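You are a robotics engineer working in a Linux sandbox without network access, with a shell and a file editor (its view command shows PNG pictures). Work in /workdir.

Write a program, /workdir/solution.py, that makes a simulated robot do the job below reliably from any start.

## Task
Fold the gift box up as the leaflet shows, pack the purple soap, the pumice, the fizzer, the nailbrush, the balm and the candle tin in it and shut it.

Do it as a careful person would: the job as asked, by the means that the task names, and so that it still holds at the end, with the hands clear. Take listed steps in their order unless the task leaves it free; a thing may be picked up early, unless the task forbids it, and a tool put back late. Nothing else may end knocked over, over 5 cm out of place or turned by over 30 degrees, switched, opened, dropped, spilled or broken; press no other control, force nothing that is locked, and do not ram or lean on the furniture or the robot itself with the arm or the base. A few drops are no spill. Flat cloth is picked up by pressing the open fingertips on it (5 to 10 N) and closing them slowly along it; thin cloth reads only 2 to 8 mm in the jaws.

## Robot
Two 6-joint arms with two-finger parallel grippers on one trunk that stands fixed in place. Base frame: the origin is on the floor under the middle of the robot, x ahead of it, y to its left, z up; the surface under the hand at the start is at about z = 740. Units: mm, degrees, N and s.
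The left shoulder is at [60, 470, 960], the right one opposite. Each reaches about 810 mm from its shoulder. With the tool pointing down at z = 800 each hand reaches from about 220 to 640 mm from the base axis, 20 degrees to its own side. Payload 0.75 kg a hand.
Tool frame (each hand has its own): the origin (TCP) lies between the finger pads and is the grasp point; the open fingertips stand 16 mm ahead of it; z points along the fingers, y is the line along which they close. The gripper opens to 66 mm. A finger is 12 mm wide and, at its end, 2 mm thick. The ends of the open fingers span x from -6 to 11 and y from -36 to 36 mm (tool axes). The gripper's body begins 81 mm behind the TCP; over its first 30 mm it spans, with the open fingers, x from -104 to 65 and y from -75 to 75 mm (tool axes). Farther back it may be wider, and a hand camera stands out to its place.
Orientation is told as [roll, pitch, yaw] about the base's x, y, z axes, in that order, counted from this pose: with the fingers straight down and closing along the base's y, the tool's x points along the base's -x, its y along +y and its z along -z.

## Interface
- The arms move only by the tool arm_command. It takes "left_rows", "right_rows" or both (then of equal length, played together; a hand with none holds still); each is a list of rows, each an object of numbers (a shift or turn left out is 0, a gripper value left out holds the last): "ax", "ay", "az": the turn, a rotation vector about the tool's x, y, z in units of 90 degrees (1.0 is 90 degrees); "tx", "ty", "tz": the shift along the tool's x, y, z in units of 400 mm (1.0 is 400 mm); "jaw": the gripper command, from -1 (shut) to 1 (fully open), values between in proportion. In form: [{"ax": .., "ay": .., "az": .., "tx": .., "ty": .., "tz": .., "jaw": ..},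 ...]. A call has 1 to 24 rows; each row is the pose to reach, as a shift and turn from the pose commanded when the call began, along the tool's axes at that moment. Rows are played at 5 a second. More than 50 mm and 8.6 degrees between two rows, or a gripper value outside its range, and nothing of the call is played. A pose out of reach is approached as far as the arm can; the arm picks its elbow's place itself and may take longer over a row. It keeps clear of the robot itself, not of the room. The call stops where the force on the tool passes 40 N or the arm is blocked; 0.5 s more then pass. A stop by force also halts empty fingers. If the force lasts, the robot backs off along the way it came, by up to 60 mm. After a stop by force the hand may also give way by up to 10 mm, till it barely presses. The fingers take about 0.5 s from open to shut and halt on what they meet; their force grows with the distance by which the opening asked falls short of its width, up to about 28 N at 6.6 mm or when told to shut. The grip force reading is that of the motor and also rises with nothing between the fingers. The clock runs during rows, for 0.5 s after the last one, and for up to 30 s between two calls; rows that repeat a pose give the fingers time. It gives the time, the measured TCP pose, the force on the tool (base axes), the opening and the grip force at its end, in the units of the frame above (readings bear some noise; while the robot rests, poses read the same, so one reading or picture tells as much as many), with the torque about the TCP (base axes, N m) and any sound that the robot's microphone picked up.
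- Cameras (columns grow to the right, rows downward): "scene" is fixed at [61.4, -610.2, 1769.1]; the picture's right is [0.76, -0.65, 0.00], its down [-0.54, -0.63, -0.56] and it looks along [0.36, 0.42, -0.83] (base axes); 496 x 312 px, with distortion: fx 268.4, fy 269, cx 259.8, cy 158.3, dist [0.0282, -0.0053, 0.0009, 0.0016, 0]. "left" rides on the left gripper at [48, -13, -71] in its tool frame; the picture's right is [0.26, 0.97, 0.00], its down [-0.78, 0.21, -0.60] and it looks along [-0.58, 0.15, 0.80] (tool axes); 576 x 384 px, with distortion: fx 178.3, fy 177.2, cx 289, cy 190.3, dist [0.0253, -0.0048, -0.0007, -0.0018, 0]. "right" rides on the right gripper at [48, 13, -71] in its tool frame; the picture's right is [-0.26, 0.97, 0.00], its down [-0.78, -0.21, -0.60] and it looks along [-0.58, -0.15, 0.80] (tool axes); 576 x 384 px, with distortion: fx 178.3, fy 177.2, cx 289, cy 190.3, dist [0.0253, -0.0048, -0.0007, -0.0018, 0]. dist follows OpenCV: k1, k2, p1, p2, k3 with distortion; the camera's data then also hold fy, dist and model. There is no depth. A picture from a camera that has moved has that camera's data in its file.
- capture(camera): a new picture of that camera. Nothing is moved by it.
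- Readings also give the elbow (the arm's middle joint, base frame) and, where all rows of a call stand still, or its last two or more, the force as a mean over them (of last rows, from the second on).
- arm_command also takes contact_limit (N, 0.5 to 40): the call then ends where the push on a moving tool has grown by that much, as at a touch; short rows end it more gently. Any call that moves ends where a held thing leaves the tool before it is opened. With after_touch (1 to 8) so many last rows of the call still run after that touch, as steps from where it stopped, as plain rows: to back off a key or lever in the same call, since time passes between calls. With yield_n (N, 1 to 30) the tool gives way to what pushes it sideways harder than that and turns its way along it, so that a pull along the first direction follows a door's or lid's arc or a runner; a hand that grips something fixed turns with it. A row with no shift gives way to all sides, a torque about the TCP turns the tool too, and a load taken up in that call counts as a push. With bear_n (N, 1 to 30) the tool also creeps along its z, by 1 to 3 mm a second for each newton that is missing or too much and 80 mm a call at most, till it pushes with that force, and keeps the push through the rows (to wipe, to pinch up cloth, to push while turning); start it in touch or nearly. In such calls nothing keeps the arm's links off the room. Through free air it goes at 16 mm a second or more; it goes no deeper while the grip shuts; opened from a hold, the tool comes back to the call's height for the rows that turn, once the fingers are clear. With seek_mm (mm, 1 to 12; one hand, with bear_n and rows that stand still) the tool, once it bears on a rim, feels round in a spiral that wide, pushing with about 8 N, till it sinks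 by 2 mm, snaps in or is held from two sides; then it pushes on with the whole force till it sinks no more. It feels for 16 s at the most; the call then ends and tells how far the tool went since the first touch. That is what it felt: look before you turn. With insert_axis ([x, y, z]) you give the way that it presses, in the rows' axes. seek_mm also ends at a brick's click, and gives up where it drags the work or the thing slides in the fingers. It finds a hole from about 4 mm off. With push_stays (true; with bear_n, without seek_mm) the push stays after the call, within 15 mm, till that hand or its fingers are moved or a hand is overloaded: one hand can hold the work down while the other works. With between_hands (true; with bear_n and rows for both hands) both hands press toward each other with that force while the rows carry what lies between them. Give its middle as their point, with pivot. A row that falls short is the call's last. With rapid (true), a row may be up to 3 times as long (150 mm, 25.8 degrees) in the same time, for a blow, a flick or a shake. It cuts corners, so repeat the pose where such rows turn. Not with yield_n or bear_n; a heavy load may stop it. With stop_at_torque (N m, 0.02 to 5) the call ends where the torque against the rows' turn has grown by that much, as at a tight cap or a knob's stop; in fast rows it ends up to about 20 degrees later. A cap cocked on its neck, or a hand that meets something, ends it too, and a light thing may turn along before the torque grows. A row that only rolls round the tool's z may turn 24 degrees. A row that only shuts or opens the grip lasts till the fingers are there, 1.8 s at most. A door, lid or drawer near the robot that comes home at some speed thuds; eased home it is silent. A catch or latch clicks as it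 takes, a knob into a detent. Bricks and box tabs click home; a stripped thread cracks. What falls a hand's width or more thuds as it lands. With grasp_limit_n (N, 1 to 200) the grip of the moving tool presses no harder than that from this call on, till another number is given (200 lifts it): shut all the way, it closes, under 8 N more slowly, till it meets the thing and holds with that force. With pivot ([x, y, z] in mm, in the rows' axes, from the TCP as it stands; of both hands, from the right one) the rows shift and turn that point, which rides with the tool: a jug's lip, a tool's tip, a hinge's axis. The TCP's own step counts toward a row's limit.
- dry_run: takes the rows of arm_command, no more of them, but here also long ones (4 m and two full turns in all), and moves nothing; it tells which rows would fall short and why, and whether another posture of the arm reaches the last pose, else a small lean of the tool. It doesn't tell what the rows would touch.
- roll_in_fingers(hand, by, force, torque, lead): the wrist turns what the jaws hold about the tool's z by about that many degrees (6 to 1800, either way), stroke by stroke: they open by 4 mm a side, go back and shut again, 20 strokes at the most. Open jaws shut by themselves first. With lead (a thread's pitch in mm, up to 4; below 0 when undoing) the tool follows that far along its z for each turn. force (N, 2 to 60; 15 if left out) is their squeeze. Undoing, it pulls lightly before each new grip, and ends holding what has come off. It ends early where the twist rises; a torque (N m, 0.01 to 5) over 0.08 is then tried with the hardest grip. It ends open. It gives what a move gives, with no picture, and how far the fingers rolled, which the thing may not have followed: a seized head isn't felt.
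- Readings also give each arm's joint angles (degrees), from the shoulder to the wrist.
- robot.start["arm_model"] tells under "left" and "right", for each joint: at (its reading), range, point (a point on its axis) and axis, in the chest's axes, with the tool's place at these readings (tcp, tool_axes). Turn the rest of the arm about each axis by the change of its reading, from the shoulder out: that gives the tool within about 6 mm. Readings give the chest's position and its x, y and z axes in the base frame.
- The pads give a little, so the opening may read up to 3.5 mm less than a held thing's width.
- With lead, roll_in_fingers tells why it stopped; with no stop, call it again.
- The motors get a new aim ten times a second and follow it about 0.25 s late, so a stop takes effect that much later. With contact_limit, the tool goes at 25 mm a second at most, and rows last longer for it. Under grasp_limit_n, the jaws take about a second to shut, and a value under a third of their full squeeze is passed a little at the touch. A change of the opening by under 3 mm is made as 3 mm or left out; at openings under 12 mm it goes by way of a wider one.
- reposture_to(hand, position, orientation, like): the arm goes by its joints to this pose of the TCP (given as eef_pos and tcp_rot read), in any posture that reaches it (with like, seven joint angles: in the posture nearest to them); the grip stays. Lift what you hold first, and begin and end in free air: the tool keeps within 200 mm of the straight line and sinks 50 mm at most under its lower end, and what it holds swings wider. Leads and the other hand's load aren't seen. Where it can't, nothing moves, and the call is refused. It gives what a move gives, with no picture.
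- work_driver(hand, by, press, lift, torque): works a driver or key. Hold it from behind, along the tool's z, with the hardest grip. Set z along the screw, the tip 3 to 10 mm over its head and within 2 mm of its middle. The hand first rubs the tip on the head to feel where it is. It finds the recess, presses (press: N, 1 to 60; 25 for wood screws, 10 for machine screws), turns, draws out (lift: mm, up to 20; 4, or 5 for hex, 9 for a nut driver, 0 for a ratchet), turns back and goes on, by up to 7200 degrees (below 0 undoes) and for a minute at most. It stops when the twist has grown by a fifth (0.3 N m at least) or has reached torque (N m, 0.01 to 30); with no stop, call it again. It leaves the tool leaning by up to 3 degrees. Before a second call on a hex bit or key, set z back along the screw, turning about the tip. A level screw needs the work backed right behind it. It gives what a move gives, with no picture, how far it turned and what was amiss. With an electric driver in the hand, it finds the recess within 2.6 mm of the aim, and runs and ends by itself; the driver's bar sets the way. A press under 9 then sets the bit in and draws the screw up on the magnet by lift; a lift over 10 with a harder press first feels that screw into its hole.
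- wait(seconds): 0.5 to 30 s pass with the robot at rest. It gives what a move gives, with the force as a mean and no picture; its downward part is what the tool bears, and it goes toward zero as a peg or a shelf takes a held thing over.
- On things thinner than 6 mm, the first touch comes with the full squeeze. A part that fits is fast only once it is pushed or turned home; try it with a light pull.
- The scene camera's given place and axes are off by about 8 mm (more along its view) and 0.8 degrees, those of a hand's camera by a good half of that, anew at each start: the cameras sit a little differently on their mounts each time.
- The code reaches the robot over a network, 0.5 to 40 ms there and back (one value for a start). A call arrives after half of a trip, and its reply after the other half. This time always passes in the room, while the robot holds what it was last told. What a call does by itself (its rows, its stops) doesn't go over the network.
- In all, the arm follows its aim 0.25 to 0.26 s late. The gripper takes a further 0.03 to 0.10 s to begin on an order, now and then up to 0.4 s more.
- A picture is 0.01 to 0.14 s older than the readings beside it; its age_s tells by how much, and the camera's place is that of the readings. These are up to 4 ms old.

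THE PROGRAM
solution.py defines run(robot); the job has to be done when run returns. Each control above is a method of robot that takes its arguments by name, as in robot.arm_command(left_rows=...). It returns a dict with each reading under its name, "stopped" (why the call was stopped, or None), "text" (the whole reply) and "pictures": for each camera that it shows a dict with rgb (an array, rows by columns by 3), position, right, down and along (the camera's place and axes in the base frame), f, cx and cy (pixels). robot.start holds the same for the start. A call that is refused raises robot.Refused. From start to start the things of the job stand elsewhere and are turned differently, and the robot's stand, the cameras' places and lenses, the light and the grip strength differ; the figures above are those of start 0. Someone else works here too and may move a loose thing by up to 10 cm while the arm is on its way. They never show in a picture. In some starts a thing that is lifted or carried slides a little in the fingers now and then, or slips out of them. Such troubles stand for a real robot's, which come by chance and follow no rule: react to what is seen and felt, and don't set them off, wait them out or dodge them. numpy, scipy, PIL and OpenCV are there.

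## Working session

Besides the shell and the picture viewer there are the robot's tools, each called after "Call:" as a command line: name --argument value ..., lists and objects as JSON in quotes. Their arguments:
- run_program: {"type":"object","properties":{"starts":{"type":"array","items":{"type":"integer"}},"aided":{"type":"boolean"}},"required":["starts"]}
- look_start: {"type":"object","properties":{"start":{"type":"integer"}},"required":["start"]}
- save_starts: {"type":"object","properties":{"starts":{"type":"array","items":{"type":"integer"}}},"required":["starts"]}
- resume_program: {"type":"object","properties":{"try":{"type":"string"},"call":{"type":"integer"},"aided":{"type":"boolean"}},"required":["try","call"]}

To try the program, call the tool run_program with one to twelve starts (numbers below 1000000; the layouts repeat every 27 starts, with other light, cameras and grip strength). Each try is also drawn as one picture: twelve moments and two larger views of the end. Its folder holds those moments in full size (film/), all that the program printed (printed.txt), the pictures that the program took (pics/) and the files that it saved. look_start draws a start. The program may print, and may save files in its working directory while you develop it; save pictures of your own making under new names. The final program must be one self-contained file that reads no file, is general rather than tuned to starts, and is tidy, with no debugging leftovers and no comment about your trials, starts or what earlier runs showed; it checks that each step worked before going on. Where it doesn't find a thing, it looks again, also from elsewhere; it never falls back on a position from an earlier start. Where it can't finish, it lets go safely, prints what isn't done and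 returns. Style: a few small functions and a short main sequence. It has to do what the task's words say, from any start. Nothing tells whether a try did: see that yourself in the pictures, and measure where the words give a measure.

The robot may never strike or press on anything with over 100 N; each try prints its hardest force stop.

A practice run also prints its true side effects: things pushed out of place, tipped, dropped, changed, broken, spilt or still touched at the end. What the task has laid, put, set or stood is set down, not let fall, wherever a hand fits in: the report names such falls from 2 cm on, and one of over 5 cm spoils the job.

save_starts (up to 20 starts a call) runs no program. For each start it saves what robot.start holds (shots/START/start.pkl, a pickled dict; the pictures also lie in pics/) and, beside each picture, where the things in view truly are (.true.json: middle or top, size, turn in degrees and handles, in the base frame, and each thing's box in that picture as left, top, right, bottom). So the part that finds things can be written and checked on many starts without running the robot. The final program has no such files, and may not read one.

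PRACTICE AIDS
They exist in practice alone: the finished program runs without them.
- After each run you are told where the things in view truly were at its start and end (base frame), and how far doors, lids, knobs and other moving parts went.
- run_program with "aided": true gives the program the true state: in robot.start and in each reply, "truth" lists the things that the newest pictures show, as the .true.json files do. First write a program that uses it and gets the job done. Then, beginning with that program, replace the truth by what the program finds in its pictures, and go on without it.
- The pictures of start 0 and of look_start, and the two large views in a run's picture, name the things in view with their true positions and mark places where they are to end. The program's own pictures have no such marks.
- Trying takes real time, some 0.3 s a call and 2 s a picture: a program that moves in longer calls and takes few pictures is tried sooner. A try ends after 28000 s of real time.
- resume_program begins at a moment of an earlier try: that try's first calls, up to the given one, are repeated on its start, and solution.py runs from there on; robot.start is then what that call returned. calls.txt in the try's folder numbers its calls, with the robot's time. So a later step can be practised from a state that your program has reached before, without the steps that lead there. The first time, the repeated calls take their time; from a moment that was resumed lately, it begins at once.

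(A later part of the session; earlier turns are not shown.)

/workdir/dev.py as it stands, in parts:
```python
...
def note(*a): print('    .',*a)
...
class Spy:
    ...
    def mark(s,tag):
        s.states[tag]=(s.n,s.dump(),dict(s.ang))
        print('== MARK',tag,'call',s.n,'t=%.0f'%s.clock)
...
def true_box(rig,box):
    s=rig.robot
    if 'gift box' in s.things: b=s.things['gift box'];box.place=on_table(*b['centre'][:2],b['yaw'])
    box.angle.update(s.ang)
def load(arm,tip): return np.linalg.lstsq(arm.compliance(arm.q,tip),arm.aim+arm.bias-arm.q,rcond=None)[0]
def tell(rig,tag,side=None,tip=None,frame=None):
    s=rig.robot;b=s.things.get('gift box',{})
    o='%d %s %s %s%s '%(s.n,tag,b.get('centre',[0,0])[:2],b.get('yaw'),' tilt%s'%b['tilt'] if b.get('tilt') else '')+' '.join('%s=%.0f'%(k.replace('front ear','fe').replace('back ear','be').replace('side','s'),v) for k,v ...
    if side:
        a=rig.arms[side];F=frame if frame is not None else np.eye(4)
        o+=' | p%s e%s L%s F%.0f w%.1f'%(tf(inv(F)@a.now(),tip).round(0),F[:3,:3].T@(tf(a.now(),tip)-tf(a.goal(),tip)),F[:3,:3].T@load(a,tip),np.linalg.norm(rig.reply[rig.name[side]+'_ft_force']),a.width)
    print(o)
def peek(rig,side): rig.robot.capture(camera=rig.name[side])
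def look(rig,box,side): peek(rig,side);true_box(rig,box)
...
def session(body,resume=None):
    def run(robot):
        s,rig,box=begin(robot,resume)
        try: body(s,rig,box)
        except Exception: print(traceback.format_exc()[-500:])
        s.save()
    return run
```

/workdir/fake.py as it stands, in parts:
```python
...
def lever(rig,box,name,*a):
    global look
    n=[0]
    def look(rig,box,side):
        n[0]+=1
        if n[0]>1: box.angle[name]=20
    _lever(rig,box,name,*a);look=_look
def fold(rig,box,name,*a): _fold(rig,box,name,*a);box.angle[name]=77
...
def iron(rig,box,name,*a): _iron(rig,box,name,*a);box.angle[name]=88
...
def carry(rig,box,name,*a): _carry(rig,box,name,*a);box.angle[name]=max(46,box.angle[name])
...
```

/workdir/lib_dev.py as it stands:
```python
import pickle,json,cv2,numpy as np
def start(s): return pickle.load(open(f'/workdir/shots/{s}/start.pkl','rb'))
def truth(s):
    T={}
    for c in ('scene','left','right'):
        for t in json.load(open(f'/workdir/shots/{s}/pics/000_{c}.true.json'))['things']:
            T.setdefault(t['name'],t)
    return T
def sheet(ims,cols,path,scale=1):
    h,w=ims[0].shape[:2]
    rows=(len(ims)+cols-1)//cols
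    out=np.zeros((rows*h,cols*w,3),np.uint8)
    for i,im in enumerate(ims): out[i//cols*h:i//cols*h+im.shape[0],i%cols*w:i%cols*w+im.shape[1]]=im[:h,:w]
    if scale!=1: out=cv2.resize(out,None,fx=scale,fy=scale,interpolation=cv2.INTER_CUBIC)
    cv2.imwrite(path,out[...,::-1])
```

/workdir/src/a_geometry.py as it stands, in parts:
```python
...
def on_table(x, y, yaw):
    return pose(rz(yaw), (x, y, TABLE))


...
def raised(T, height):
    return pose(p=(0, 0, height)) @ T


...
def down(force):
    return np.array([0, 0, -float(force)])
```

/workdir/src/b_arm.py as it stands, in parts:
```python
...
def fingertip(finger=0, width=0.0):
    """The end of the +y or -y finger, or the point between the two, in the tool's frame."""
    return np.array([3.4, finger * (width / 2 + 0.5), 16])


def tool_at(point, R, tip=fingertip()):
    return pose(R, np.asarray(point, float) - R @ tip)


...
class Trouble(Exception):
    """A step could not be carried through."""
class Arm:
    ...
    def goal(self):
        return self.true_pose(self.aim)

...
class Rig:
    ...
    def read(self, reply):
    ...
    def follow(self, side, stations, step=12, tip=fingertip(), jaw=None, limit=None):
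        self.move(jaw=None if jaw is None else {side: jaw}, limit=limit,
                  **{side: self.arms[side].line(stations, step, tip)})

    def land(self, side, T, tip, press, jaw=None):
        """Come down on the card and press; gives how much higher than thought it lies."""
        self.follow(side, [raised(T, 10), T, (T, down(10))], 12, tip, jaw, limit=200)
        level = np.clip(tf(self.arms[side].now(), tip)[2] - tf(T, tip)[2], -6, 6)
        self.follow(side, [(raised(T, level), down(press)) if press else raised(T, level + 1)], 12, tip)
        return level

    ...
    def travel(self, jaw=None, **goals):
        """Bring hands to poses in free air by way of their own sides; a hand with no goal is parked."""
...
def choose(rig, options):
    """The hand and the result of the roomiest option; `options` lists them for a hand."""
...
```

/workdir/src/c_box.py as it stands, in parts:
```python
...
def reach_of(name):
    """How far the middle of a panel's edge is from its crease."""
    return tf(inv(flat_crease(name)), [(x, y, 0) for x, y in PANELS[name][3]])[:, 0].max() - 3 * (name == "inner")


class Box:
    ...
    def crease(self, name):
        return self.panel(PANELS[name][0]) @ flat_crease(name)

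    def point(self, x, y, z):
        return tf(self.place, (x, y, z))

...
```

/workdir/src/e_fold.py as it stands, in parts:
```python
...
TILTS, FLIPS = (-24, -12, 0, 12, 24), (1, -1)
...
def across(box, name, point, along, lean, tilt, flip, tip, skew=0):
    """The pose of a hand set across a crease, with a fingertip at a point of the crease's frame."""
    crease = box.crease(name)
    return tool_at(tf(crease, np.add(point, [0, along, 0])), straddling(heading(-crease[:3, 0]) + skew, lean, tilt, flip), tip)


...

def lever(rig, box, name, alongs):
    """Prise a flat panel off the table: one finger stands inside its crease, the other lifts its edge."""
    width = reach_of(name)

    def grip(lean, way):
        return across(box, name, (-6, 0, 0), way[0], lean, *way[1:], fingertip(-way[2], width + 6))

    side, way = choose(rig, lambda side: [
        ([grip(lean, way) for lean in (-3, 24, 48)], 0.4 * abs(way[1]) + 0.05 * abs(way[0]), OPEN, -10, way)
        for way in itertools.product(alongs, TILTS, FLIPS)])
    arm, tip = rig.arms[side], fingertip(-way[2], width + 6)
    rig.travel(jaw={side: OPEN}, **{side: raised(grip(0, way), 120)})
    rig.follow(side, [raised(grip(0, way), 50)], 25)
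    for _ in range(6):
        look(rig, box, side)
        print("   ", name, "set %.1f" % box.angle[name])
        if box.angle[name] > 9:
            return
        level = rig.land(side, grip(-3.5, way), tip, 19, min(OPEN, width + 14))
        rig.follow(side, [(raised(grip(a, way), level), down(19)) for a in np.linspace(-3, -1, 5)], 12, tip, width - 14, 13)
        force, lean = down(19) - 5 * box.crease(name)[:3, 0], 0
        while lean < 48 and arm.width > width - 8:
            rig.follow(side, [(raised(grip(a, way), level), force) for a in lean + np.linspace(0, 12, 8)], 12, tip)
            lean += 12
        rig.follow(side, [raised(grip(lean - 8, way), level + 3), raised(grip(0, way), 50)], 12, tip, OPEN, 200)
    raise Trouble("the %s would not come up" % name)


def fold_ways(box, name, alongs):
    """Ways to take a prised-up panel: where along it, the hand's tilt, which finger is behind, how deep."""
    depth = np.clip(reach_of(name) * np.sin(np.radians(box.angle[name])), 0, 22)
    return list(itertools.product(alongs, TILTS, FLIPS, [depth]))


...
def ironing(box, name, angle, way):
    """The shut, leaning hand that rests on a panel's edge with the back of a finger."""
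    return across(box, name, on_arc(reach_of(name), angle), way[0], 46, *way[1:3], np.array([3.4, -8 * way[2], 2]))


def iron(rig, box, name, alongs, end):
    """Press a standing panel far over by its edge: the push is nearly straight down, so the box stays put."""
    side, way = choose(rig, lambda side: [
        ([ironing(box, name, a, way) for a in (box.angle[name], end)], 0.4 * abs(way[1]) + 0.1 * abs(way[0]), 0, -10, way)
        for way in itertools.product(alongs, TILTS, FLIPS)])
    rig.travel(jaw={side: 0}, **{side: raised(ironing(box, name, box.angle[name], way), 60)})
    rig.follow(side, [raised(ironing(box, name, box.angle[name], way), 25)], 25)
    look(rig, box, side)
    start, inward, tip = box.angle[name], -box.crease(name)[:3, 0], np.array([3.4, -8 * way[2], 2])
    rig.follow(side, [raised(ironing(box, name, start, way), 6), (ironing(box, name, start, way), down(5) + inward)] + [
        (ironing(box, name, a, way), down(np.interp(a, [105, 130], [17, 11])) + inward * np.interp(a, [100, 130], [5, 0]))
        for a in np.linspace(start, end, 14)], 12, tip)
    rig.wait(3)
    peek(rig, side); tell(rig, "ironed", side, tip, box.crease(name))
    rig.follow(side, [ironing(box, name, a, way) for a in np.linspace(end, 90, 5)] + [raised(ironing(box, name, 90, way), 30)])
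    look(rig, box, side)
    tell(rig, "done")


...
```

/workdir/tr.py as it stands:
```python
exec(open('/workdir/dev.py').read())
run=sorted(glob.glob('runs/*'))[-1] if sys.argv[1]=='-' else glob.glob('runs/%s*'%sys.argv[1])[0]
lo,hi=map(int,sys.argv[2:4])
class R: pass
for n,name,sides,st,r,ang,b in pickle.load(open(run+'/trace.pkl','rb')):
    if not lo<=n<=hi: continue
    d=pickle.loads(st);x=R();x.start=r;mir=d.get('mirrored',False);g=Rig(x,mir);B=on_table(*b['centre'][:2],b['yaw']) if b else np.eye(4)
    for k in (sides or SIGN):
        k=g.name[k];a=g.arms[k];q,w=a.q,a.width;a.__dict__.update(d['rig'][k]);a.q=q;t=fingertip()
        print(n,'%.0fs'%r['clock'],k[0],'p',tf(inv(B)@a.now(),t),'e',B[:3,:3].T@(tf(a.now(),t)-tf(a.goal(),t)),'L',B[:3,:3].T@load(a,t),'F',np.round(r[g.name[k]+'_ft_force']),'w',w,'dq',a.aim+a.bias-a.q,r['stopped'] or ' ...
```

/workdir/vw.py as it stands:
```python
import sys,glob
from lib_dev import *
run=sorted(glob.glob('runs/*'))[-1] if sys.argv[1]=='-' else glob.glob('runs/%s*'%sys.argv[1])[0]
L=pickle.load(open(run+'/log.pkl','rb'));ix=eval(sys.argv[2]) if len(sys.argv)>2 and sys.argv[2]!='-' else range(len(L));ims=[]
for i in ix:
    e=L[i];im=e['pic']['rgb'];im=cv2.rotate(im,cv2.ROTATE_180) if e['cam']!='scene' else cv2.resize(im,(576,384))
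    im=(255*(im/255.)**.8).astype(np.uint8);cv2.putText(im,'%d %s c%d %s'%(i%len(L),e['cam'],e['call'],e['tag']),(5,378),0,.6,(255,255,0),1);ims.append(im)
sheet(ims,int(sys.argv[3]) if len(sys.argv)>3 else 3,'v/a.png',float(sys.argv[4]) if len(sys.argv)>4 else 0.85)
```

Call:
resume_program --try "058_start0" --call 235 --aided true

```text
start 0: the program ran to its end; ended at 479 s after 25 calls; force stops 0; side effects: gift box front is still touched; gift box inner is still touched; picture: runs/060_start0/film.png
truly, at the start (base frame, mm): gift box middle [390.0, 13.0, 741.0], turned 12.0 degrees; purple soap middle [550.0, 255.0, 750.0], turned 81.0 degrees; gift box inside top [389.0, 14.0, 743.0], turned 12.0 degrees; pumice middle [572.0, 496.0, 750.0], turned 145.0 degrees; fizzer middle [681.0, -171.0, 749.0], turned 29.0 degrees; nailbrush middle [674.0, -369.0, 751.0], turned 100.0 degrees; balm middle [423.0, 543.0, 749.0], turned 128.0 degrees; candle tin middle [529.0, -372.0, 749.0], turned -107.0 degrees; gift box left back ear middle [256.0, 104.0, 741.0], turned to 0.0 degrees (shut 90.0, open 0.0); gift box back wall middle [365.0, 127.0, 741.0], turned to -0.0 degrees (shut 90.0, open 0.0); gift box left lid wing middle [242.0, 219.0, 741.0], turned to 0.0 degrees (shut 90.0, open 0.0); gift box left side middle [280.0, -11.0, 741.0], turned to 0.0 degrees (shut 90.0, open 0.0); gift box lid middle [342.0, 237.0, 741.0], turned to 0.0 degrees (shut 90.0, open 0.0); gift box right back ear middle [475.0, 150.0, 741.0], turned to 0.0 degrees (shut 90.0, open 0.0); gift box right lid wing middle [441.0, 261.0, 741.0], turned to 0.0 degrees (shut 90.0, open 0.0); gift box lid flap middle [320.0, 342.0, 741.0], turned to 0.0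 degrees (shut 90.0, open 0.0)
truly, at the end (base frame, mm): gift box middle [386.0, 8.0, 742.0], turned -4.0 degrees; purple soap middle [551.0, 255.0, 750.0], turned 83.0 degrees; gift box inside top [386.0, 10.0, 743.0], turned -4.0 degrees; pumice middle [572.0, 496.0, 750.0], turned 145.0 degrees; fizzer middle [681.0, -171.0, 749.0], turned 29.0 degrees; nailbrush middle [674.0, -369.0, 751.0], turned 100.0 degrees; balm middle [423.0, 543.0, 749.0], turned 128.0 degrees; candle tin middle [529.0, -372.0, 749.0], turned -107.0 degrees; gift box inner wall middle [381.0, -66.0, 777.0], turned to 103.0 degrees (shut 90.0, open 0.0); gift box front wall middle [380.0, -84.0, 767.0], turned to 87.8 degrees (shut 90.0, open 0.0); gift box wall top middle [380.0, -83.0, 795.0], turned to 44.2 degrees (shut 90.0, open 0.0); gift box right side middle [473.0, 3.0, 767.0], turned to 87.3 degrees (shut 90.0, open 0.0); gift box left side middle [298.0, 14.0, 767.0], turned to 87.3 degrees (shut 90.0, open 0.0); gift box right back ear middle [451.0, 93.0, 768.0], turned to 89.3 degrees (shut 90.0, open 0.0); gift box left back ear middle [333.0, 100.0, 768.0], turned to 89.6 degrees (shut 90.0, open 0.0); gift box back wall middle [394.0, 125.0, 742.0], turned to -0.0 degrees (shut 90.0, open 0.0)
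truly, parts that move: gift box left back ear turns from 90 (shut) to 0 (open) degrees: 0 at the start, -10.8 to 154.8 on the way, 89.6 at the end; gift box back wall turns from 90 (shut) to 0 (open) degrees: -0 at the start, -1.9 to 1.3 on the way, -0 at the end; gift box left lid wing turns from 90 (shut) to 0 (open) degrees: 0 at the start, 0 to 1.3 on the way, 1.1 at the end; gift box left side turns from 90 (shut) to 0 (open) degrees: 0 at the start, 0 to 88 on the way, 87.3 at the end; gift box lid turns from 90 (shut) to 0 (open) degrees: 0 at the start, 0 to 0.1 on the way, -0 at the end; gift box right back ear turns from 90 (shut) to 0 (open) degrees: 0 at the start, -28.8 to 154.6 on the way, 89.3 at the end; gift box right lid wing turns from 90 (shut) to 0 (open) degrees: 0 at the start, 0 to 0.8 on the way, 0.7 at the end; gift box lid flap turns from 90 (shut) to 0 (open) degrees: 0 at the start, 0 to 0.1 on the way, 0.1 at the end
238 tilted [374.0, 25.0] 2.0 tilt3 be-=90 back=-2 be+=90 inner=120 rim=59 front=90 s+=88 fe+=90 | p[ -4. -77.  22.] e[-11.9  11.1   0.6] L[ 1.9  0.3 -2.4] F15 w8.2
242 touch [375.0, 25.0] 2.0 tilt3 be-=90 s-=88 be+=90 inner=120 rim=60 front=90 s+=88 fe+=90 | p[-60. -87.  53.] e[-2.3  0.2 -3.3] L[-0.8  2.5 -3.7] F7 w0.0
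244 B14 [375.0, 25.0] 2.0 tilt3 be-=90 s-=88 be+=90 inner=120 rim=60 front=90 s+=88 fe+=90 | p[-62. -87.  50.] e[-4.   0.2 -6.3] L[-1.5  4.6 -9.4] F14 w0.0
246 B22 [375.0, 25.0] 2.0 tilt3 be-=90 s-=88 be+=90 inner=120 rim=60 front=90 s+=88 fe+=90 | p[-62. -87.  49.] e[-4.   0.2 -6.5] L[ -1.6   4.9 -17.2] F29 w0.0
== MARK B call 246 t=470
248 lim14 [375.0, 25.0] 2.0 tilt3 be-=90 s-=88 be+=90 inner=120 rim=60 front=90 s+=88 fe+=90 | p[ -3. -76.  22.] e[-10.6  11.7   0.3] L[-0.2 -2.1 -1.6] F11 w8.5
250 lim8 [375.0, 26.0] 2.0 tilt2 be-=90 s-=88 be+=90 inner=120 rim=60 front=90 s+=88 fe+=90 | p[ -3. -76.  22.] e[-10.6  11.8   0.3] L[-0.3 -2.2 -1.5] F6 w8.8
252 lim4 [375.0, 26.0] 2.0 tilt2 be-=90 s-=88 be+=90 inner=119 rim=60 front=90 s+=88 fe+=90 | p[ -2. -76.  21.] e[-10.4  12.1  -0.1] L[-1.3 -3.5 -0.3] F6 w9.2
254 w14 [375.0, 25.0] 2.0 tilt2 be-=90 s-=88 be+=90 inner=119 rim=54 front=90 s+=88 fe+=90 | p[ -2. -76.  20.] e[-10.4  12.   -1.2] L[-1.2 -3.4  0.4] F9 w14.6
256 B27 [375.0, 25.0] 2.0 tilt1 be-=90 s-=88 be+=90 inner=120 rim=54 front=90 s+=88 fe+=90 | p[-62. -86.  50.] e[-3.9  1.4 -6.5] L[ -0.5   2.1 -23.8] F33 w0.0
258 open [375.0, 25.0] 2.0 tilt1 be-=90 s-=87 be+=90 inner=117 rim=48 front=90 s+=87 fe+=90 | p[-62. -86.  50.] e[-4.   1.2 -6.5] L[ -0.7   2.8 -23.7] F34 w0.0
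260 off [386.0, 8.0] -4.0 be-=90 s-=87 be+=89 inner=103 rim=44 front=88 s+=87 fe+=89 | p[-60. -87.  73.] e[-1.7 -0.   1.6] L[ 2.3 -4.8 -1.5] F3 w0.0
```

```bash
cd /workdir; python3 vw.py - "[0,3,7,8]" 2 1.2; ls runs/060_start0/film
```

```text
00_184s.png
01_212s.png
02_224s.png
03_251s.png
04_267s.png
05_300s.png
06_317s.png
07_355s.png
08_375s.png
09_416s.png
10_439s.png
11_479s.png
```

View /workdir/v/a.png

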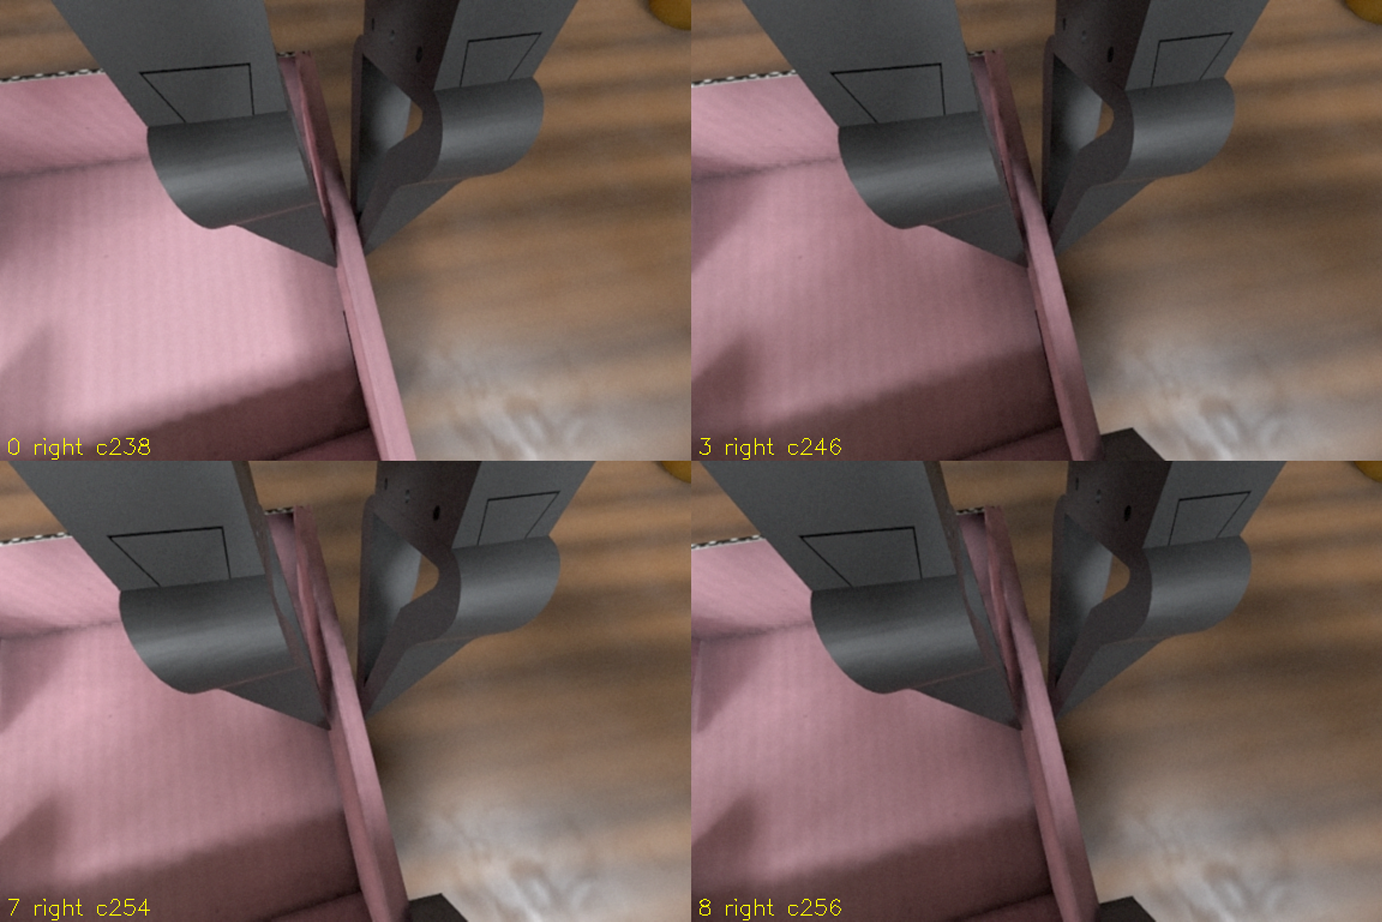

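```bash
cd /workdir; cat > solution.py <<'EOF'
exec(open('/workdir/dev.py').read())
def body(s,rig,box):
  side,way,level=s.keep['loc'];arm=rig.arms[side];o=OTHER[side];C=box.crease('front');t=fingertip()
  def show(k,who=o): peek(rig,side);tell(rig,k,who,t,box.place)
  TA=(arm.goal(),C[:3,:3]@[-3,0,-3]);look(rig,box,side)
  rig.follow(o,[raised(rig.arms[o].goal(),15)])
  T=tool_at(box.point(-55,-84,56),ry(-38)@DOWN@rz(90))
  rig.follow(o,[raised(T,15),raised(T,5),(T,down(6))],12);show('touch')
  for f in (14,22):
    rig.follow(o,[(T,down(f))]*2);show('B%d'%f)
  s.mark('B')
  for lim in (14,8,4):
    rig.follow(side,[TA]*4,limit=lim);show('lim%d'%lim,side)
  rig.follow(side,[TA]*4,jaw=[13]);show('w13',side)
  rig.follow(o,[(T,down(27))]*2);show('B27')
  rig.follow(side,[TA]*3,jaw=[30]);show('open')
  rig.follow(o,[raised(T,15)]);show('off')
run=session(body,('060_start0',241))
EOF
python3 fake.py | tail -30
```

```text
== MARK B call 249 t=5
robot time 13.5 cpu 0.27829718589782715
```

Call:
resume_program --try "060_start0" --call 241 --aided true

```text
start 0: the program ran to its end; ended at 483 s after 22 calls; force stops 0; side effects: none; picture: runs/061_start0/film.png
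truly, at the start (base frame, mm): gift box middle [390.0, 13.0, 741.0], turned 12.0 degrees; purple soap middle [550.0, 255.0, 750.0], turned 81.0 degrees; gift box inside top [389.0, 14.0, 743.0], turned 12.0 degrees; pumice middle [572.0, 496.0, 750.0], turned 145.0 degrees; fizzer middle [681.0, -171.0, 749.0], turned 29.0 degrees; nailbrush middle [674.0, -369.0, 751.0], turned 100.0 degrees; balm middle [423.0, 543.0, 749.0], turned 128.0 degrees; candle tin middle [529.0, -372.0, 749.0], turned -107.0 degrees; gift box left back ear middle [256.0, 104.0, 741.0], turned to 0.0 degrees (shut 90.0, open 0.0); gift box back wall middle [365.0, 127.0, 741.0], turned to -0.0 degrees (shut 90.0, open 0.0); gift box left lid wing middle [242.0, 219.0, 741.0], turned to 0.0 degrees (shut 90.0, open 0.0); gift box left side middle [280.0, -11.0, 741.0], turned to 0.0 degrees (shut 90.0, open 0.0); gift box lid middle [342.0, 237.0, 741.0], turned to 0.0 degrees (shut 90.0, open 0.0); gift box right back ear middle [475.0, 150.0, 741.0], turned to 0.0 degrees (shut 90.0, open 0.0); gift box right lid wing middle [441.0, 261.0, 741.0], turned to 0.0 degrees (shut 90.0, open 0.0); gift box lid flap middle [320.0, 342.0, 741.0], turned to 0.0 degrees (shut 90.0, open 0.0)
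truly, at the end (base frame, mm): gift box middle [375.0, 24.0, 742.0], turned 3.0 degrees; purple soap middle [550.0, 255.0, 750.0], turned 81.0 degrees; gift box inside top [375.0, 26.0, 743.0], turned 3.0 degrees; pumice middle [572.0, 496.0, 750.0], turned 145.0 degrees; fizzer middle [681.0, -171.0, 749.0], turned 29.0 degrees; nailbrush middle [674.0, -369.0, 751.0], turned 100.0 degrees; balm middle [423.0, 543.0, 749.0], turned 128.0 degrees; candle tin middle [529.0, -372.0, 749.0], turned -107.0 degrees; gift box front wall middle [379.0, -68.0, 767.0], turned to 89.4 degrees (shut 90.0, open 0.0); gift box inner wall middle [379.0, -61.0, 767.0], turned to 87.6 degrees (shut 90.0, open 0.0); gift box wall top middle [379.0, -64.0, 792.0], turned to 91.6 degrees (shut 90.0, open 0.0); gift box left side middle [289.0, 20.0, 767.0], turned to 89.5 degrees (shut 90.0, open 0.0); gift box right side middle [462.0, 28.0, 767.0], turned to 89.5 degrees (shut 90.0, open 0.0); gift box left back ear middle [313.0, 110.0, 767.0], turned to 89.7 degrees (shut 90.0, open 0.0); gift box right back ear middle [429.0, 115.0, 767.0], turned to 89.5 degrees (shut 90.0, open 0.0); gift box back wall middle [370.0, 141.0, 742.0], turned to -0.0 degrees (shut 90.0, open 0.0)
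truly, parts that move: gift box left back ear turns from 90 (shut) to 0 (open) degrees: 0 at the start, 0 to 89.8 on the way, 89.7 at the end; gift box back wall turns from 90 (shut) to 0 (open) degrees: -0 at the start, -2.6 to 0.1 on the way, -0 at the end; gift box left lid wing turns from 90 (shut) to 0 (open) degrees: 0 at the start, 0 to 1.1 on the way, 1.1 at the end; gift box left side turns from 90 (shut) to 0 (open) degrees: 0 at the start, 0 to 89.5 on the way, 89.5 at the end; gift box lid turns from 90 (shut) to 0 (open) degrees: 0 at the start, -1.4 to 0 on the way, 0 at the end; gift box right back ear turns from 90 (shut) to 0 (open) degrees: 0 at the start, 0 to 89.5 on the way, 89.5 at the end; gift box right lid wing turns from 90 (shut) to 0 (open) degrees: 0 at the start, 0 to 0 on the way, 0 at the end; gift box lid flap turns from 90 (shut) to 0 (open) degrees: 0 at the start, 0 to 0 on the way, 0 at the end
245 touch [375.0, 25.0] 2.0 tilt4 be-=90 back=-2 s-=88 lid=-1 be+=90 inner=120 rim=60 front=90 s+=88 | p[-56. -82.  53.] e[-1.   1.8 -2.6] L[ 0.7 -1.6 -5.9] F11 w0.0
247 B14 [375.0, 25.0] 2.0 tilt4 be-=90 back=-2 s-=88 lid=-1 be+=90 inner=119 rim=60 front=90 s+=88 | p[-56. -82.  53.] e[-0.8  1.6 -3.1] L[  0.2  -0.3 -13.1] F21 w0.0
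249 B22 [375.0, 25.0] 3.0 tilt4 be-=90 back=-2 s-=88 lid=-1 be+=90 inner=119 rim=61 front=90 s+=88 | p[-56. -83.  53.] e[-0.6  1.4 -3.2] L[ -0.1   0.2 -20.5] F29 w0.0
== MARK B call 249 t=473
251 lim14 [375.0, 24.0] 3.0 tilt3 be-=90 back=-2 s-=88 lid=-1 be+=90 inner=115 rim=64 front=90 s+=88 | p[ -2. -90.  22.] e[-9.5 10.3  0.1] L[ 0.1 -1.1 -1.7] F11 w8.5
253 lim8 [375.0, 24.0] 3.0 tilt3 be-=90 back=-3 s-=89 lid=-1 be+=90 inner=102 rim=79 front=90 s+=89 | p[ -2. -90.  20.] e[-9.4 10.5 -1.5] L[-1.3 -2.9  1.1] F3 w8.8
    ! 254 heard: click, click
255 lim4 [375.0, 24.0] 3.0 tilt2 be-=90 back=-2 s-=89 lid=-1 be+=90 inner=98 rim=82 front=90 s+=89 | p[ -2. -90.  19.] e[-9.5 10.5 -2. ] L[-1.2 -2.8  1.5] F10 w9.5
257 w13 [375.0, 24.0] 3.0 tilt2 be-=90 back=-2 s-=89 lid=-1 be+=90 inner=96 rim=85 front=90 s+=89 | p[ -1. -92.  18.] e[-8.8  8.5 -3.8] L[-0.9 -1.9  2.4] F4 w13.6
259 B27 [375.0, 24.0] 3.0 tilt1 be-=90 back=-2 s-=89 lid=-1 be+=90 inner=92 rim=89 front=90 s+=89 | p[-55. -81.  50.] e[-0.5  2.7 -6. ] L[ -0.5   0.6 -23.6] F30 w0.0
261 open [375.0, 24.0] 3.0 tilt1 be-=90 back=-1 wing-=1 s-=89 be+=90 inner=88 rim=92 front=90 s+=89 | p[-55. -81.  49.] e[-0.5  3.1 -6.8] L[ -0.5   0.5 -23.4] F31 w0.0
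263 off [375.0, 24.0] 3.0 be-=90 s-=90 be+=90 inner=88 rim=92 front=89 s+=90 | p[-54. -85.  73.] e[ 1.1 -0.7  1.7] L[ 0.7 -1.8 -0.3] F5 w0.0
```

```bash
cd /workdir; cat > solution.py <<'EOF'
exec(open('/workdir/dev.py').read())
def body(s,rig,box):
  true_box(rig,box)
  for name,end in (('flap',172),('wing-',162),('wing+',162)):
    lever(rig,box,name,(0,));fold(rig,box,name,(0,));iron(rig,box,name,(0,),end);s.mark(name)
run=session(body,('061_start0',263))
EOF
python3 fake.py | tail -30
```

```text
    . score [(24, 'left')]
GAP 2 0 17
    flap set 0.1
    flap set 20.0
    . score [(28, 'left')]
    . score [(15, 'left')]
== MARK flap call 298 t=62
    . score [(6, 'left')]
    wing- set 1.1
ROBOT 43 2 left
ROBOT 43 3 left
ROBOT 43 4 left
ROBOT 43 5 left
    wing- set 20.0
    . score [(12, 'left')]
    . score [(24, 'left')]
== MARK wing- call 333 t=128
    . score [(20, 'left')]
    wing+ set 0.7
    wing+ set 20.0
    . score [(30, 'left')]
    . score [(24, 'left')]
== MARK wing+ call 368 t=195
robot time 195.4 cpu 1.5864789485931396
```

```bash
cd /workdir; cat > solution.py <<'EOF'
exec(open('/workdir/dev.py').read())
def body(s,rig,box):
  true_box(rig,box)
  for name,end in (('flap',172),('wing+',162),('wing-',162)):
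    if name=='wing-': carry(rig,box,'side-',(-20,0,20),on_table(400,0,0))
    lever(rig,box,name,(0,));fold(rig,box,name,(0,));iron(rig,box,name,(0,),end);s.mark(name)
run=session(body,('061_start0',263))
EOF
python3 fake.py | tail -30 | grep -v set
```

```text
    . score [(24, 'left')]
GAP 2 0 17
    . score [(28, 'left')]
    . score [(15, 'left')]
== MARK flap call 298 t=62
    . score [(20, 'left')]
    . score [(30, 'left')]
    . score [(24, 'left')]
== MARK wing+ call 332 t=127
    . score [(30, 'left'), (30, 'right')]
    . score [(27, 'left')]
    . score [(30, 'left')]
    . score [(24, 'left')]
== MARK wing- call 380 t=212
robot time 212.1000000000001 cpu 1.7253079414367676
```

Call:
resume_program --try "061_start0" --call 263 --aided true

```text
start 0: the program ran to its end; ended at 647 s after 87 calls; force stops 0; side effects: none; picture: runs/062_start0/film.png
truly, at the start (base frame, mm): gift box middle [390.0, 13.0, 741.0], turned 12.0 degrees; purple soap middle [550.0, 255.0, 750.0], turned 81.0 degrees; gift box inside top [389.0, 14.0, 743.0], turned 12.0 degrees; pumice middle [572.0, 496.0, 750.0], turned 145.0 degrees; fizzer middle [681.0, -171.0, 749.0], turned 29.0 degrees; nailbrush middle [674.0, -369.0, 751.0], turned 100.0 degrees; balm middle [423.0, 543.0, 749.0], turned 128.0 degrees; candle tin middle [529.0, -372.0, 749.0], turned -107.0 degrees; gift box left back ear middle [256.0, 104.0, 741.0], turned to 0.0 degrees (shut 90.0, open 0.0); gift box back wall middle [365.0, 127.0, 741.0], turned to -0.0 degrees (shut 90.0, open 0.0); gift box left lid wing middle [242.0, 219.0, 741.0], turned to 0.0 degrees (shut 90.0, open 0.0); gift box left side middle [280.0, -11.0, 741.0], turned to 0.0 degrees (shut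 90.0, open 0.0); gift box lid middle [342.0, 237.0, 741.0], turned to 0.0 degrees (shut 90.0, open 0.0); gift box right back ear middle [475.0, 150.0, 741.0], turned to 0.0 degrees (shut 90.0, open 0.0); gift box right lid wing middle [441.0, 261.0, 741.0], turned to 0.0 degrees (shut 90.0, open 0.0); gift box lid flap middle [320.0, 342.0, 741.0], turned to 0.0 degrees (shut 90.0, open 0.0)
truly, at the end (base frame, mm): gift box middle [272.0, 221.0, 742.0], turned -3.0 degrees; purple soap middle [550.0, 256.0, 750.0], turned 81.0 degrees; gift box inside top [273.0, 222.0, 743.0], turned -3.0 degrees; pumice middle [572.0, 496.0, 750.0], turned 145.0 degrees; fizzer middle [681.0, -171.0, 749.0], turned 29.0 degrees; nailbrush middle [674.0, -369.0, 751.0], turned 100.0 degrees; candle tin middle [529.0, -372.0, 749.0], turned -107.0 degrees; gift box right lid wing middle [384.0, 448.0, 750.0], turned to 24.8 degrees (shut 90.0, open 0.0); gift box lid middle [283.0, 450.0, 741.0], turned to 0.0 degrees (shut 90.0, open 0.0); gift box lid flap middle [287.0, 533.0, 762.0], turned to 99.3 degrees (shut 90.0, open 0.0); gift box right back ear middle [335.0, 307.0, 767.0], turned to 88.8 degrees (shut 90.0, open 0.0); gift box back wall middle [278.0, 338.0, 742.0], turned to -0.0 degrees (shut 90.0, open 0.0); gift box left lid wing middle [182.0, 458.0, 742.0], turned to 0.9 degrees (shut 90.0, open 0.0); gift box left back ear middle [219.0, 312.0, 767.0], turned to 88.9 degrees (shut 90.0, open 0.0); gift box right side middle [359.0, 217.0, 767.0], turned to 89.4 degrees (shut 90.0, open 0.0); gift box left side middle [186.0, 225.0, 767.0], turned to 89.4 degrees (shut 90.0, open 0.0)
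truly, parts that move: gift box left back ear turns from 90 (shut) to 0 (open) degrees: 0 at the start, 0 to 89.4 on the way, 88.9 at the end; gift box back wall turns from 90 (shut) to 0 (open) degrees: -0 at the start, -2.6 to 4.2 on the way, -0 at the end; gift box left lid wing turns from 90 (shut) to 0 (open) degrees: 0 at the start, 0 to 1.1 on the way, 0.9 at the end; gift box left side turns from 90 (shut) to 0 (open) degrees: 0 at the start, 0 to 89.5 on the way, 89.4 at the end; gift box lid turns from 90 (shut) to 0 (open) degrees: 0 at the start, -1.4 to 5.4 on the way, 0 at the end; gift box right back ear turns from 90 (shut) to 0 (open) degrees: 0 at the start, 0 to 89.5 on the way, 88.8 at the end; gift box right lid wing turns from 90 (shut) to 0 (open) degrees: 0 at the start, 0 to 57.6 on the way, 24.8 at the end; gift box lid flap turns from 90 (shut) to 0 (open) degrees: 0 at the start, 0 to 172 on the way, 99.3 at the end
    . score [(30, 'left')]
    flap set 0.1
    flap set 21.4
    . score [(30, 'left')]
288 rise [382.0, 23.0] 3.0 wing-=1 s-=90 lid=1 be+=89 flap=88 s+=90 | p[-2. -1. 32.] e[-0.1 -1.3  0.4] L[0.4 1.4 0.7] F4 w2.0
291 leant [381.0, 30.0] 3.0 wing-=1 s-=90 lid=1 be+=89 flap=140 s+=90 | p[-19.   0.  21.] e[0.6 0.1 1.7] L[-1.1 -1.6 -3.4] F6 w2.0
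294 up [380.0, 27.0] 3.0 be-=89 wing-=1 be+=89 flap=79 s+=90
    . score [(23, 'left')]
302 ironed [380.0, 32.0] 3.0 wing-=1 s-=90 be+=89 flap=172 s+=90 | p[-38.   4.   7.] e[4.2 4.2 0.1] L[ -3.9  -5.5 -16.5] F23 w0.0
304 done [377.0, 74.0] 2.0 tilt4 back=4 wing-=1 s-=90 lid=5 be+=89 flap=147 s+=90
== MARK flap call 304 t=557
    . score [(25, 'left')]
    wing+ set 0.6
    wing+ set 0.1
    wing+ set 0.4
    wing+ set 0.4
    wing+ set 0.3
    wing+ set 6.6
Traceback (most recent call last):
  File "<string>", line 74, in run
  File "solution.py", line 6, in body
    lever(rig,box,name,(0,));fold(rig,box,name,(0,));iron(rig,box,name,(0,),end);s.mark(name)
    ~~~~~^^^^^^^^^^^^^^^^^^^
  File "/workdir/src/e_fold.py", line 50, in lever
    raise Trouble("the %s would not come up" % name)
<run_path>.Trouble: the wing+ would not come up
```

```bash
cd /workdir; python3 tr.py - 299 316 | cut -c1-170; python3 - <<'EOF'
import pickle
L=pickle.load(open('/workdir/runs/062_start0/log.pkl','rb'))
for i,l in enumerate(L): print(i,l['call'],l['things']['gift box']['centre'],l['things']['gift box']['yaw'],l['things']['gift box'].get('tilt'),l['ang']['flap'],l['ang']['wing+'])
EOF
python3 vw.py - "[6,7,8,9,10,11]" 3 0.8
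```

```text
300 550s l p [ -4.8 288.8   5.5] e [-4.5  4.3  0.6] L [  6.   -3.9 -17.1] F [-8.  6. 19.] w 0.0 dq [ 0.1  0.8 -0.3  0.2 -1.1  0.2] 
301 554s l p [ -4.7 288.7   5.3] e [-4.4  4.2  0.4] L [  5.5  -3.5 -16.8] F [-7.  7. 21.] w 0.0 dq [ 0.   0.7 -0.1  0.3 -1.3 -0.3] 
301 554s r p [-120.3 -387.9  299.9] e [-1.3 -0.9  0.4] L [ 3.   1.4 -2.2] F [0. 0. 0.] w 29.6 dq [ 0.2  0.1 -0.1 -0.  -0.3 -0.1] 
303 557s l p [ -5.7 285.9  69.8] e [-1.2  0.3 -0.2] L [ 0.6 -0.  -0.3] F [ 3. -3. -4.] w 0.0 dq [-0.1  0.3 -0.5 -0.   0.4 -0.1] 
305 558s l p [ -5.4 278.7 109.6] e [-1.6  2.1 -0.4] L [ 1.  -0.9 -0.8] F [-1.  2. -4.] w 0.0 dq [ 0.   0.3 -0.7  0.1  0.3 -0.1] 
306 564s l p [  5.  227.5 294.9] e [-1.6  0.1 -0.5] L [ 3.2  0.7 -0.3] F [ 3. -1.  3.] w 66.0 dq [ 0.1  0.1 -0.2 -0.1 -0.1  0.1] 
306 564s r p [ 190.4 -562.9  300. ] e [-0.9 -1.4  0.4] L [ 2.3  2.8 -2.5] F [ 1. -0. -0.] w 29.6 dq [ 0.2  0.1 -0.1 -0.  -0.4 -0.1] 
307 566s l p [121.1 141.  142.5] e [-1.2 -1.1  0.4] L [ 2.3  0.3 -1.2] F [-6.  2. -0.] w 66.0 dq [-0.   0.4 -0.5 -0.2  0.3  0.1] 
308 567s l p [122.4 141.4  71.6] e [ 0.  -0.7 -0.5] L [-1.1  0.2  1.2] F [ 2. -1.  2.] w 66.0 dq [-0.   0.2 -0.4 -0.1  0.5 -0.2] 
310 571s l p [101.6 245.4   0.8] e [0.9 0.5 2.5] L [  2.2   0.4 -13.6] F [-4.  0. 20.] w 54.7 dq [ 0.1  1.4  0.2  0.3  0.1 -0.3] 
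311 572s l p [100.7 245.    1.2] e [-0.   0.1  0.6] L [  2.3   0.4 -19.7] F [ 4.  1. 10.] w 56.4 dq [ 0.2  2.1  0.5  0.3  0.2 -0.4] 
312 575s l p [108.2 243.    2.7] e [ 1.4 -0.9  1. ] L [ -0.1   0.1 -18.9] F [ 9. -2. 11.] w 35.4 dq [-0.1  2.1  0.5  0.7  0.5 -0. ] 
313 577s l p [104.1 243.6   5.6] e [-4.1 -1.  -1.7] L [  1.    1.5 -21.5] F [ 6. -2. 13.] w 27.5 dq [-0.5  2.2  0.7  0.3  0.6 -0.1] 
314 580s l p [121.8 241.9  50. ] e [ 0.1 -1.2  0.1] L [ 0.4  0.4 -0.4] F [-0. -0. -5.] w 65.6 dq [-0.1  0.  -0.  -0.1 -0.   0. ] 
316 582s l p [102.2 245.    1.5] e [1.5 0.  1.5] L [  0.7   0.2 -11.2] F [ 0.  0. 19.] w 55.8 dq [ 0.1  1.1  0.4  0.1  0.1 -0.5] 
0 269 [375.0, 23.0, 742.0] 3.0 0 0.1 0.6
1 278 [378.0, 25.0, 742.0] 3.0 0 21.4 0.6
2 283 [378.0, 25.0, 742.0] 3.0 0 21.4 0.6
3 288 [382.0, 23.0, 742.0] 3.0 0 88.0 0.6
4 291 [381.0, 30.0, 741.0] 3.0 0 140.2 0.6
5 294 [380.0, 27.0, 742.0] 3.0 0 78.7 0.6
6 299 [380.0, 27.0, 742.0] 3.0 0 78.7 0.6
7 302 [380.0, 32.0, 742.0] 3.0 0 172.0 0.6
8 304 [377.0, 74.0, 748.0] 2.0 4 147.3 0.6
9 309 [304.0, 232.0, 742.0] -21.0 0 99.6 0.6
10 315 [295.0, 231.0, 742.0] -18.0 0 99.4 0.1
11 321 [286.0, 231.0, 742.0] -16.0 0 99.4 0.4
12 327 [280.0, 228.0, 742.0] -12.0 0 99.3 0.4
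13 334 [275.0, 225.0, 741.0] -9.0 0 99.3 0.3
14 342 [278.0, 221.0, 742.0] -4.0 0 99.3 6.6
```

View /workdir/v/a.png

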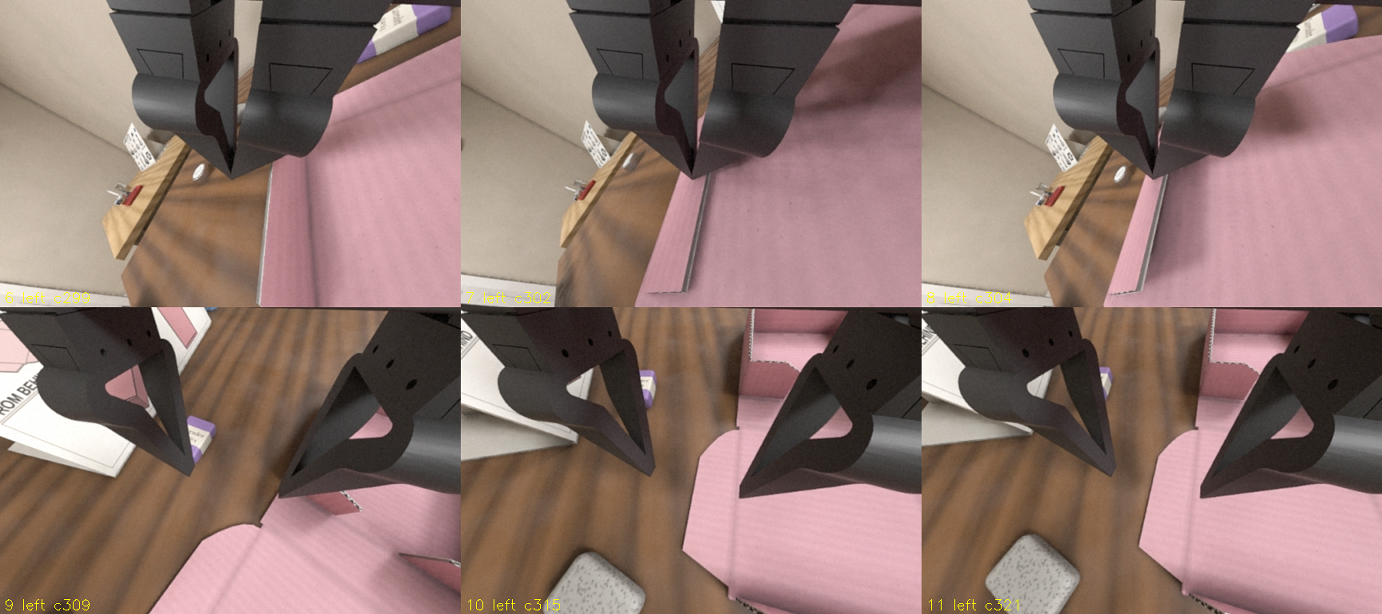

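```bash
cd /workdir; python3 - <<'EOF'
p='src/e_fold.py';s=open(p).read()
s=s.replace('''def iron(rig, box, name, alongs, end):''','''def iron(rig, box, name, alongs, end, press):''')
s=s.replace("down(np.interp(a, [105, 130], [17, 11]))","down(np.interp(a, [105, 135], [17, press]))")
s=s.replace("way[0], 46, *way[1:3], np.array([3.4, -8 * way[2], 2]))","way[0], 48, *way[1:3], np.array([3.4, -8 * way[2], 2]))")
a=s.index('def lever(rig');b=s.index('def fold_ways')
s=s[:a]+'''def lever(rig, box, name, alongs):
    """Prise a flat panel off the table: one finger stands in its crease, the other lifts its edge."""
    width, trim = reach_of(name), 0

    def grip(lean, way):
        return across(box, name, (-6, 0, 0), way[0], lean + trim, *way[1:], fingertip(-way[2], width + 6))

    side, way = choose(rig, lambda side: [
        ([grip(lean, way) for lean in (-3, 24, 48)], 0.4 * abs(way[1]) + 0.05 * abs(way[0]), OPEN, -10, way)
        for way in itertools.product(alongs, TILTS, FLIPS)])
    arm, tip = rig.arms[side], fingertip(-way[2], width + 6)
    rig.travel(jaw={side: OPEN}, **{side: raised(grip(0, way), 120)})
    rig.follow(side, [raised(grip(0, way), 50)], 25)
    for attempt in range(7):
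        look(rig, box, side)
        print("   ", name, "set %.1f" % box.angle[name], trim)
        if box.angle[name] > 9:
            return
        level = rig.land(side, grip(-3.5, way), tip, 19, min(OPEN, width + 14))
        outward, before = box.crease(name)[:3, 0], arm.now()
        rig.follow(side, [(raised(grip(a, way), level), down(19)) for a in np.linspace(-3, -1, 5)], 12, tip, width - 14, 13)
        lean = 0
        while lean < 48 and arm.width > width - 8:
            rig.follow(side, [(raised(grip(a, way), level), down(19) - 5 * outward) for a in lean + np.linspace(0, 12, 8)], 12, tip)
            lean += 12
        drift = (tf(arm.now(), fingertip()) - tf(before, fingertip())) @ outward
        note(name, "lean", lean, "w", arm.width, "drift %.1f" % drift)
        rig.follow(side, [raised(grip(lean - 8, way), level + 3), raised(grip(0, way), 50)], 12, tip, OPEN, 200)
        trim += 1.5 * np.sign(drift) * (lean <= 12)
    raise Trouble("the %s would not come up" % name)


'''+s[b:]
open(p,'w').write(s)
EOF
cat > solution.py <<'EOF'
exec(open('/workdir/dev.py').read())
def body(s,rig,box):
  true_box(rig,box)
  for name,end in (('flap',162),('wing+',158),('wing-',158)):
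    if name=='wing-': carry(rig,box,'side-',(-20,0,20),on_table(400,0,0))
    if name!='flap': lever(rig,box,name,(0,));fold(rig,box,name,(0,))
    iron(rig,box,name,(0,),end,5);s.mark(name)
    if abs(box.place[1,3])>60: return
run=session(body,('062_start0',293))
EOF
python3 fake.py | tail -30 | grep -v set
```

```text
    . score [(27, 'left')]
== MARK flap call 303 t=18
    . score [(25, 'left')]
    . wing+ lean 0 w 28.5 drift -0.0
    . score [(30, 'left')]
    . score [(30, 'left')]
== MARK wing+ call 337 t=85
    . score [(30, 'left'), (30, 'right')]
    . score [(30, 'left')]
    . wing- lean 0 w 28.500000000000014 drift 0.8
    . score [(30, 'left')]
    . score [(30, 'left')]
== MARK wing- call 385 t=168
robot time 167.70000000000002 cpu 1.7502059936523438
```

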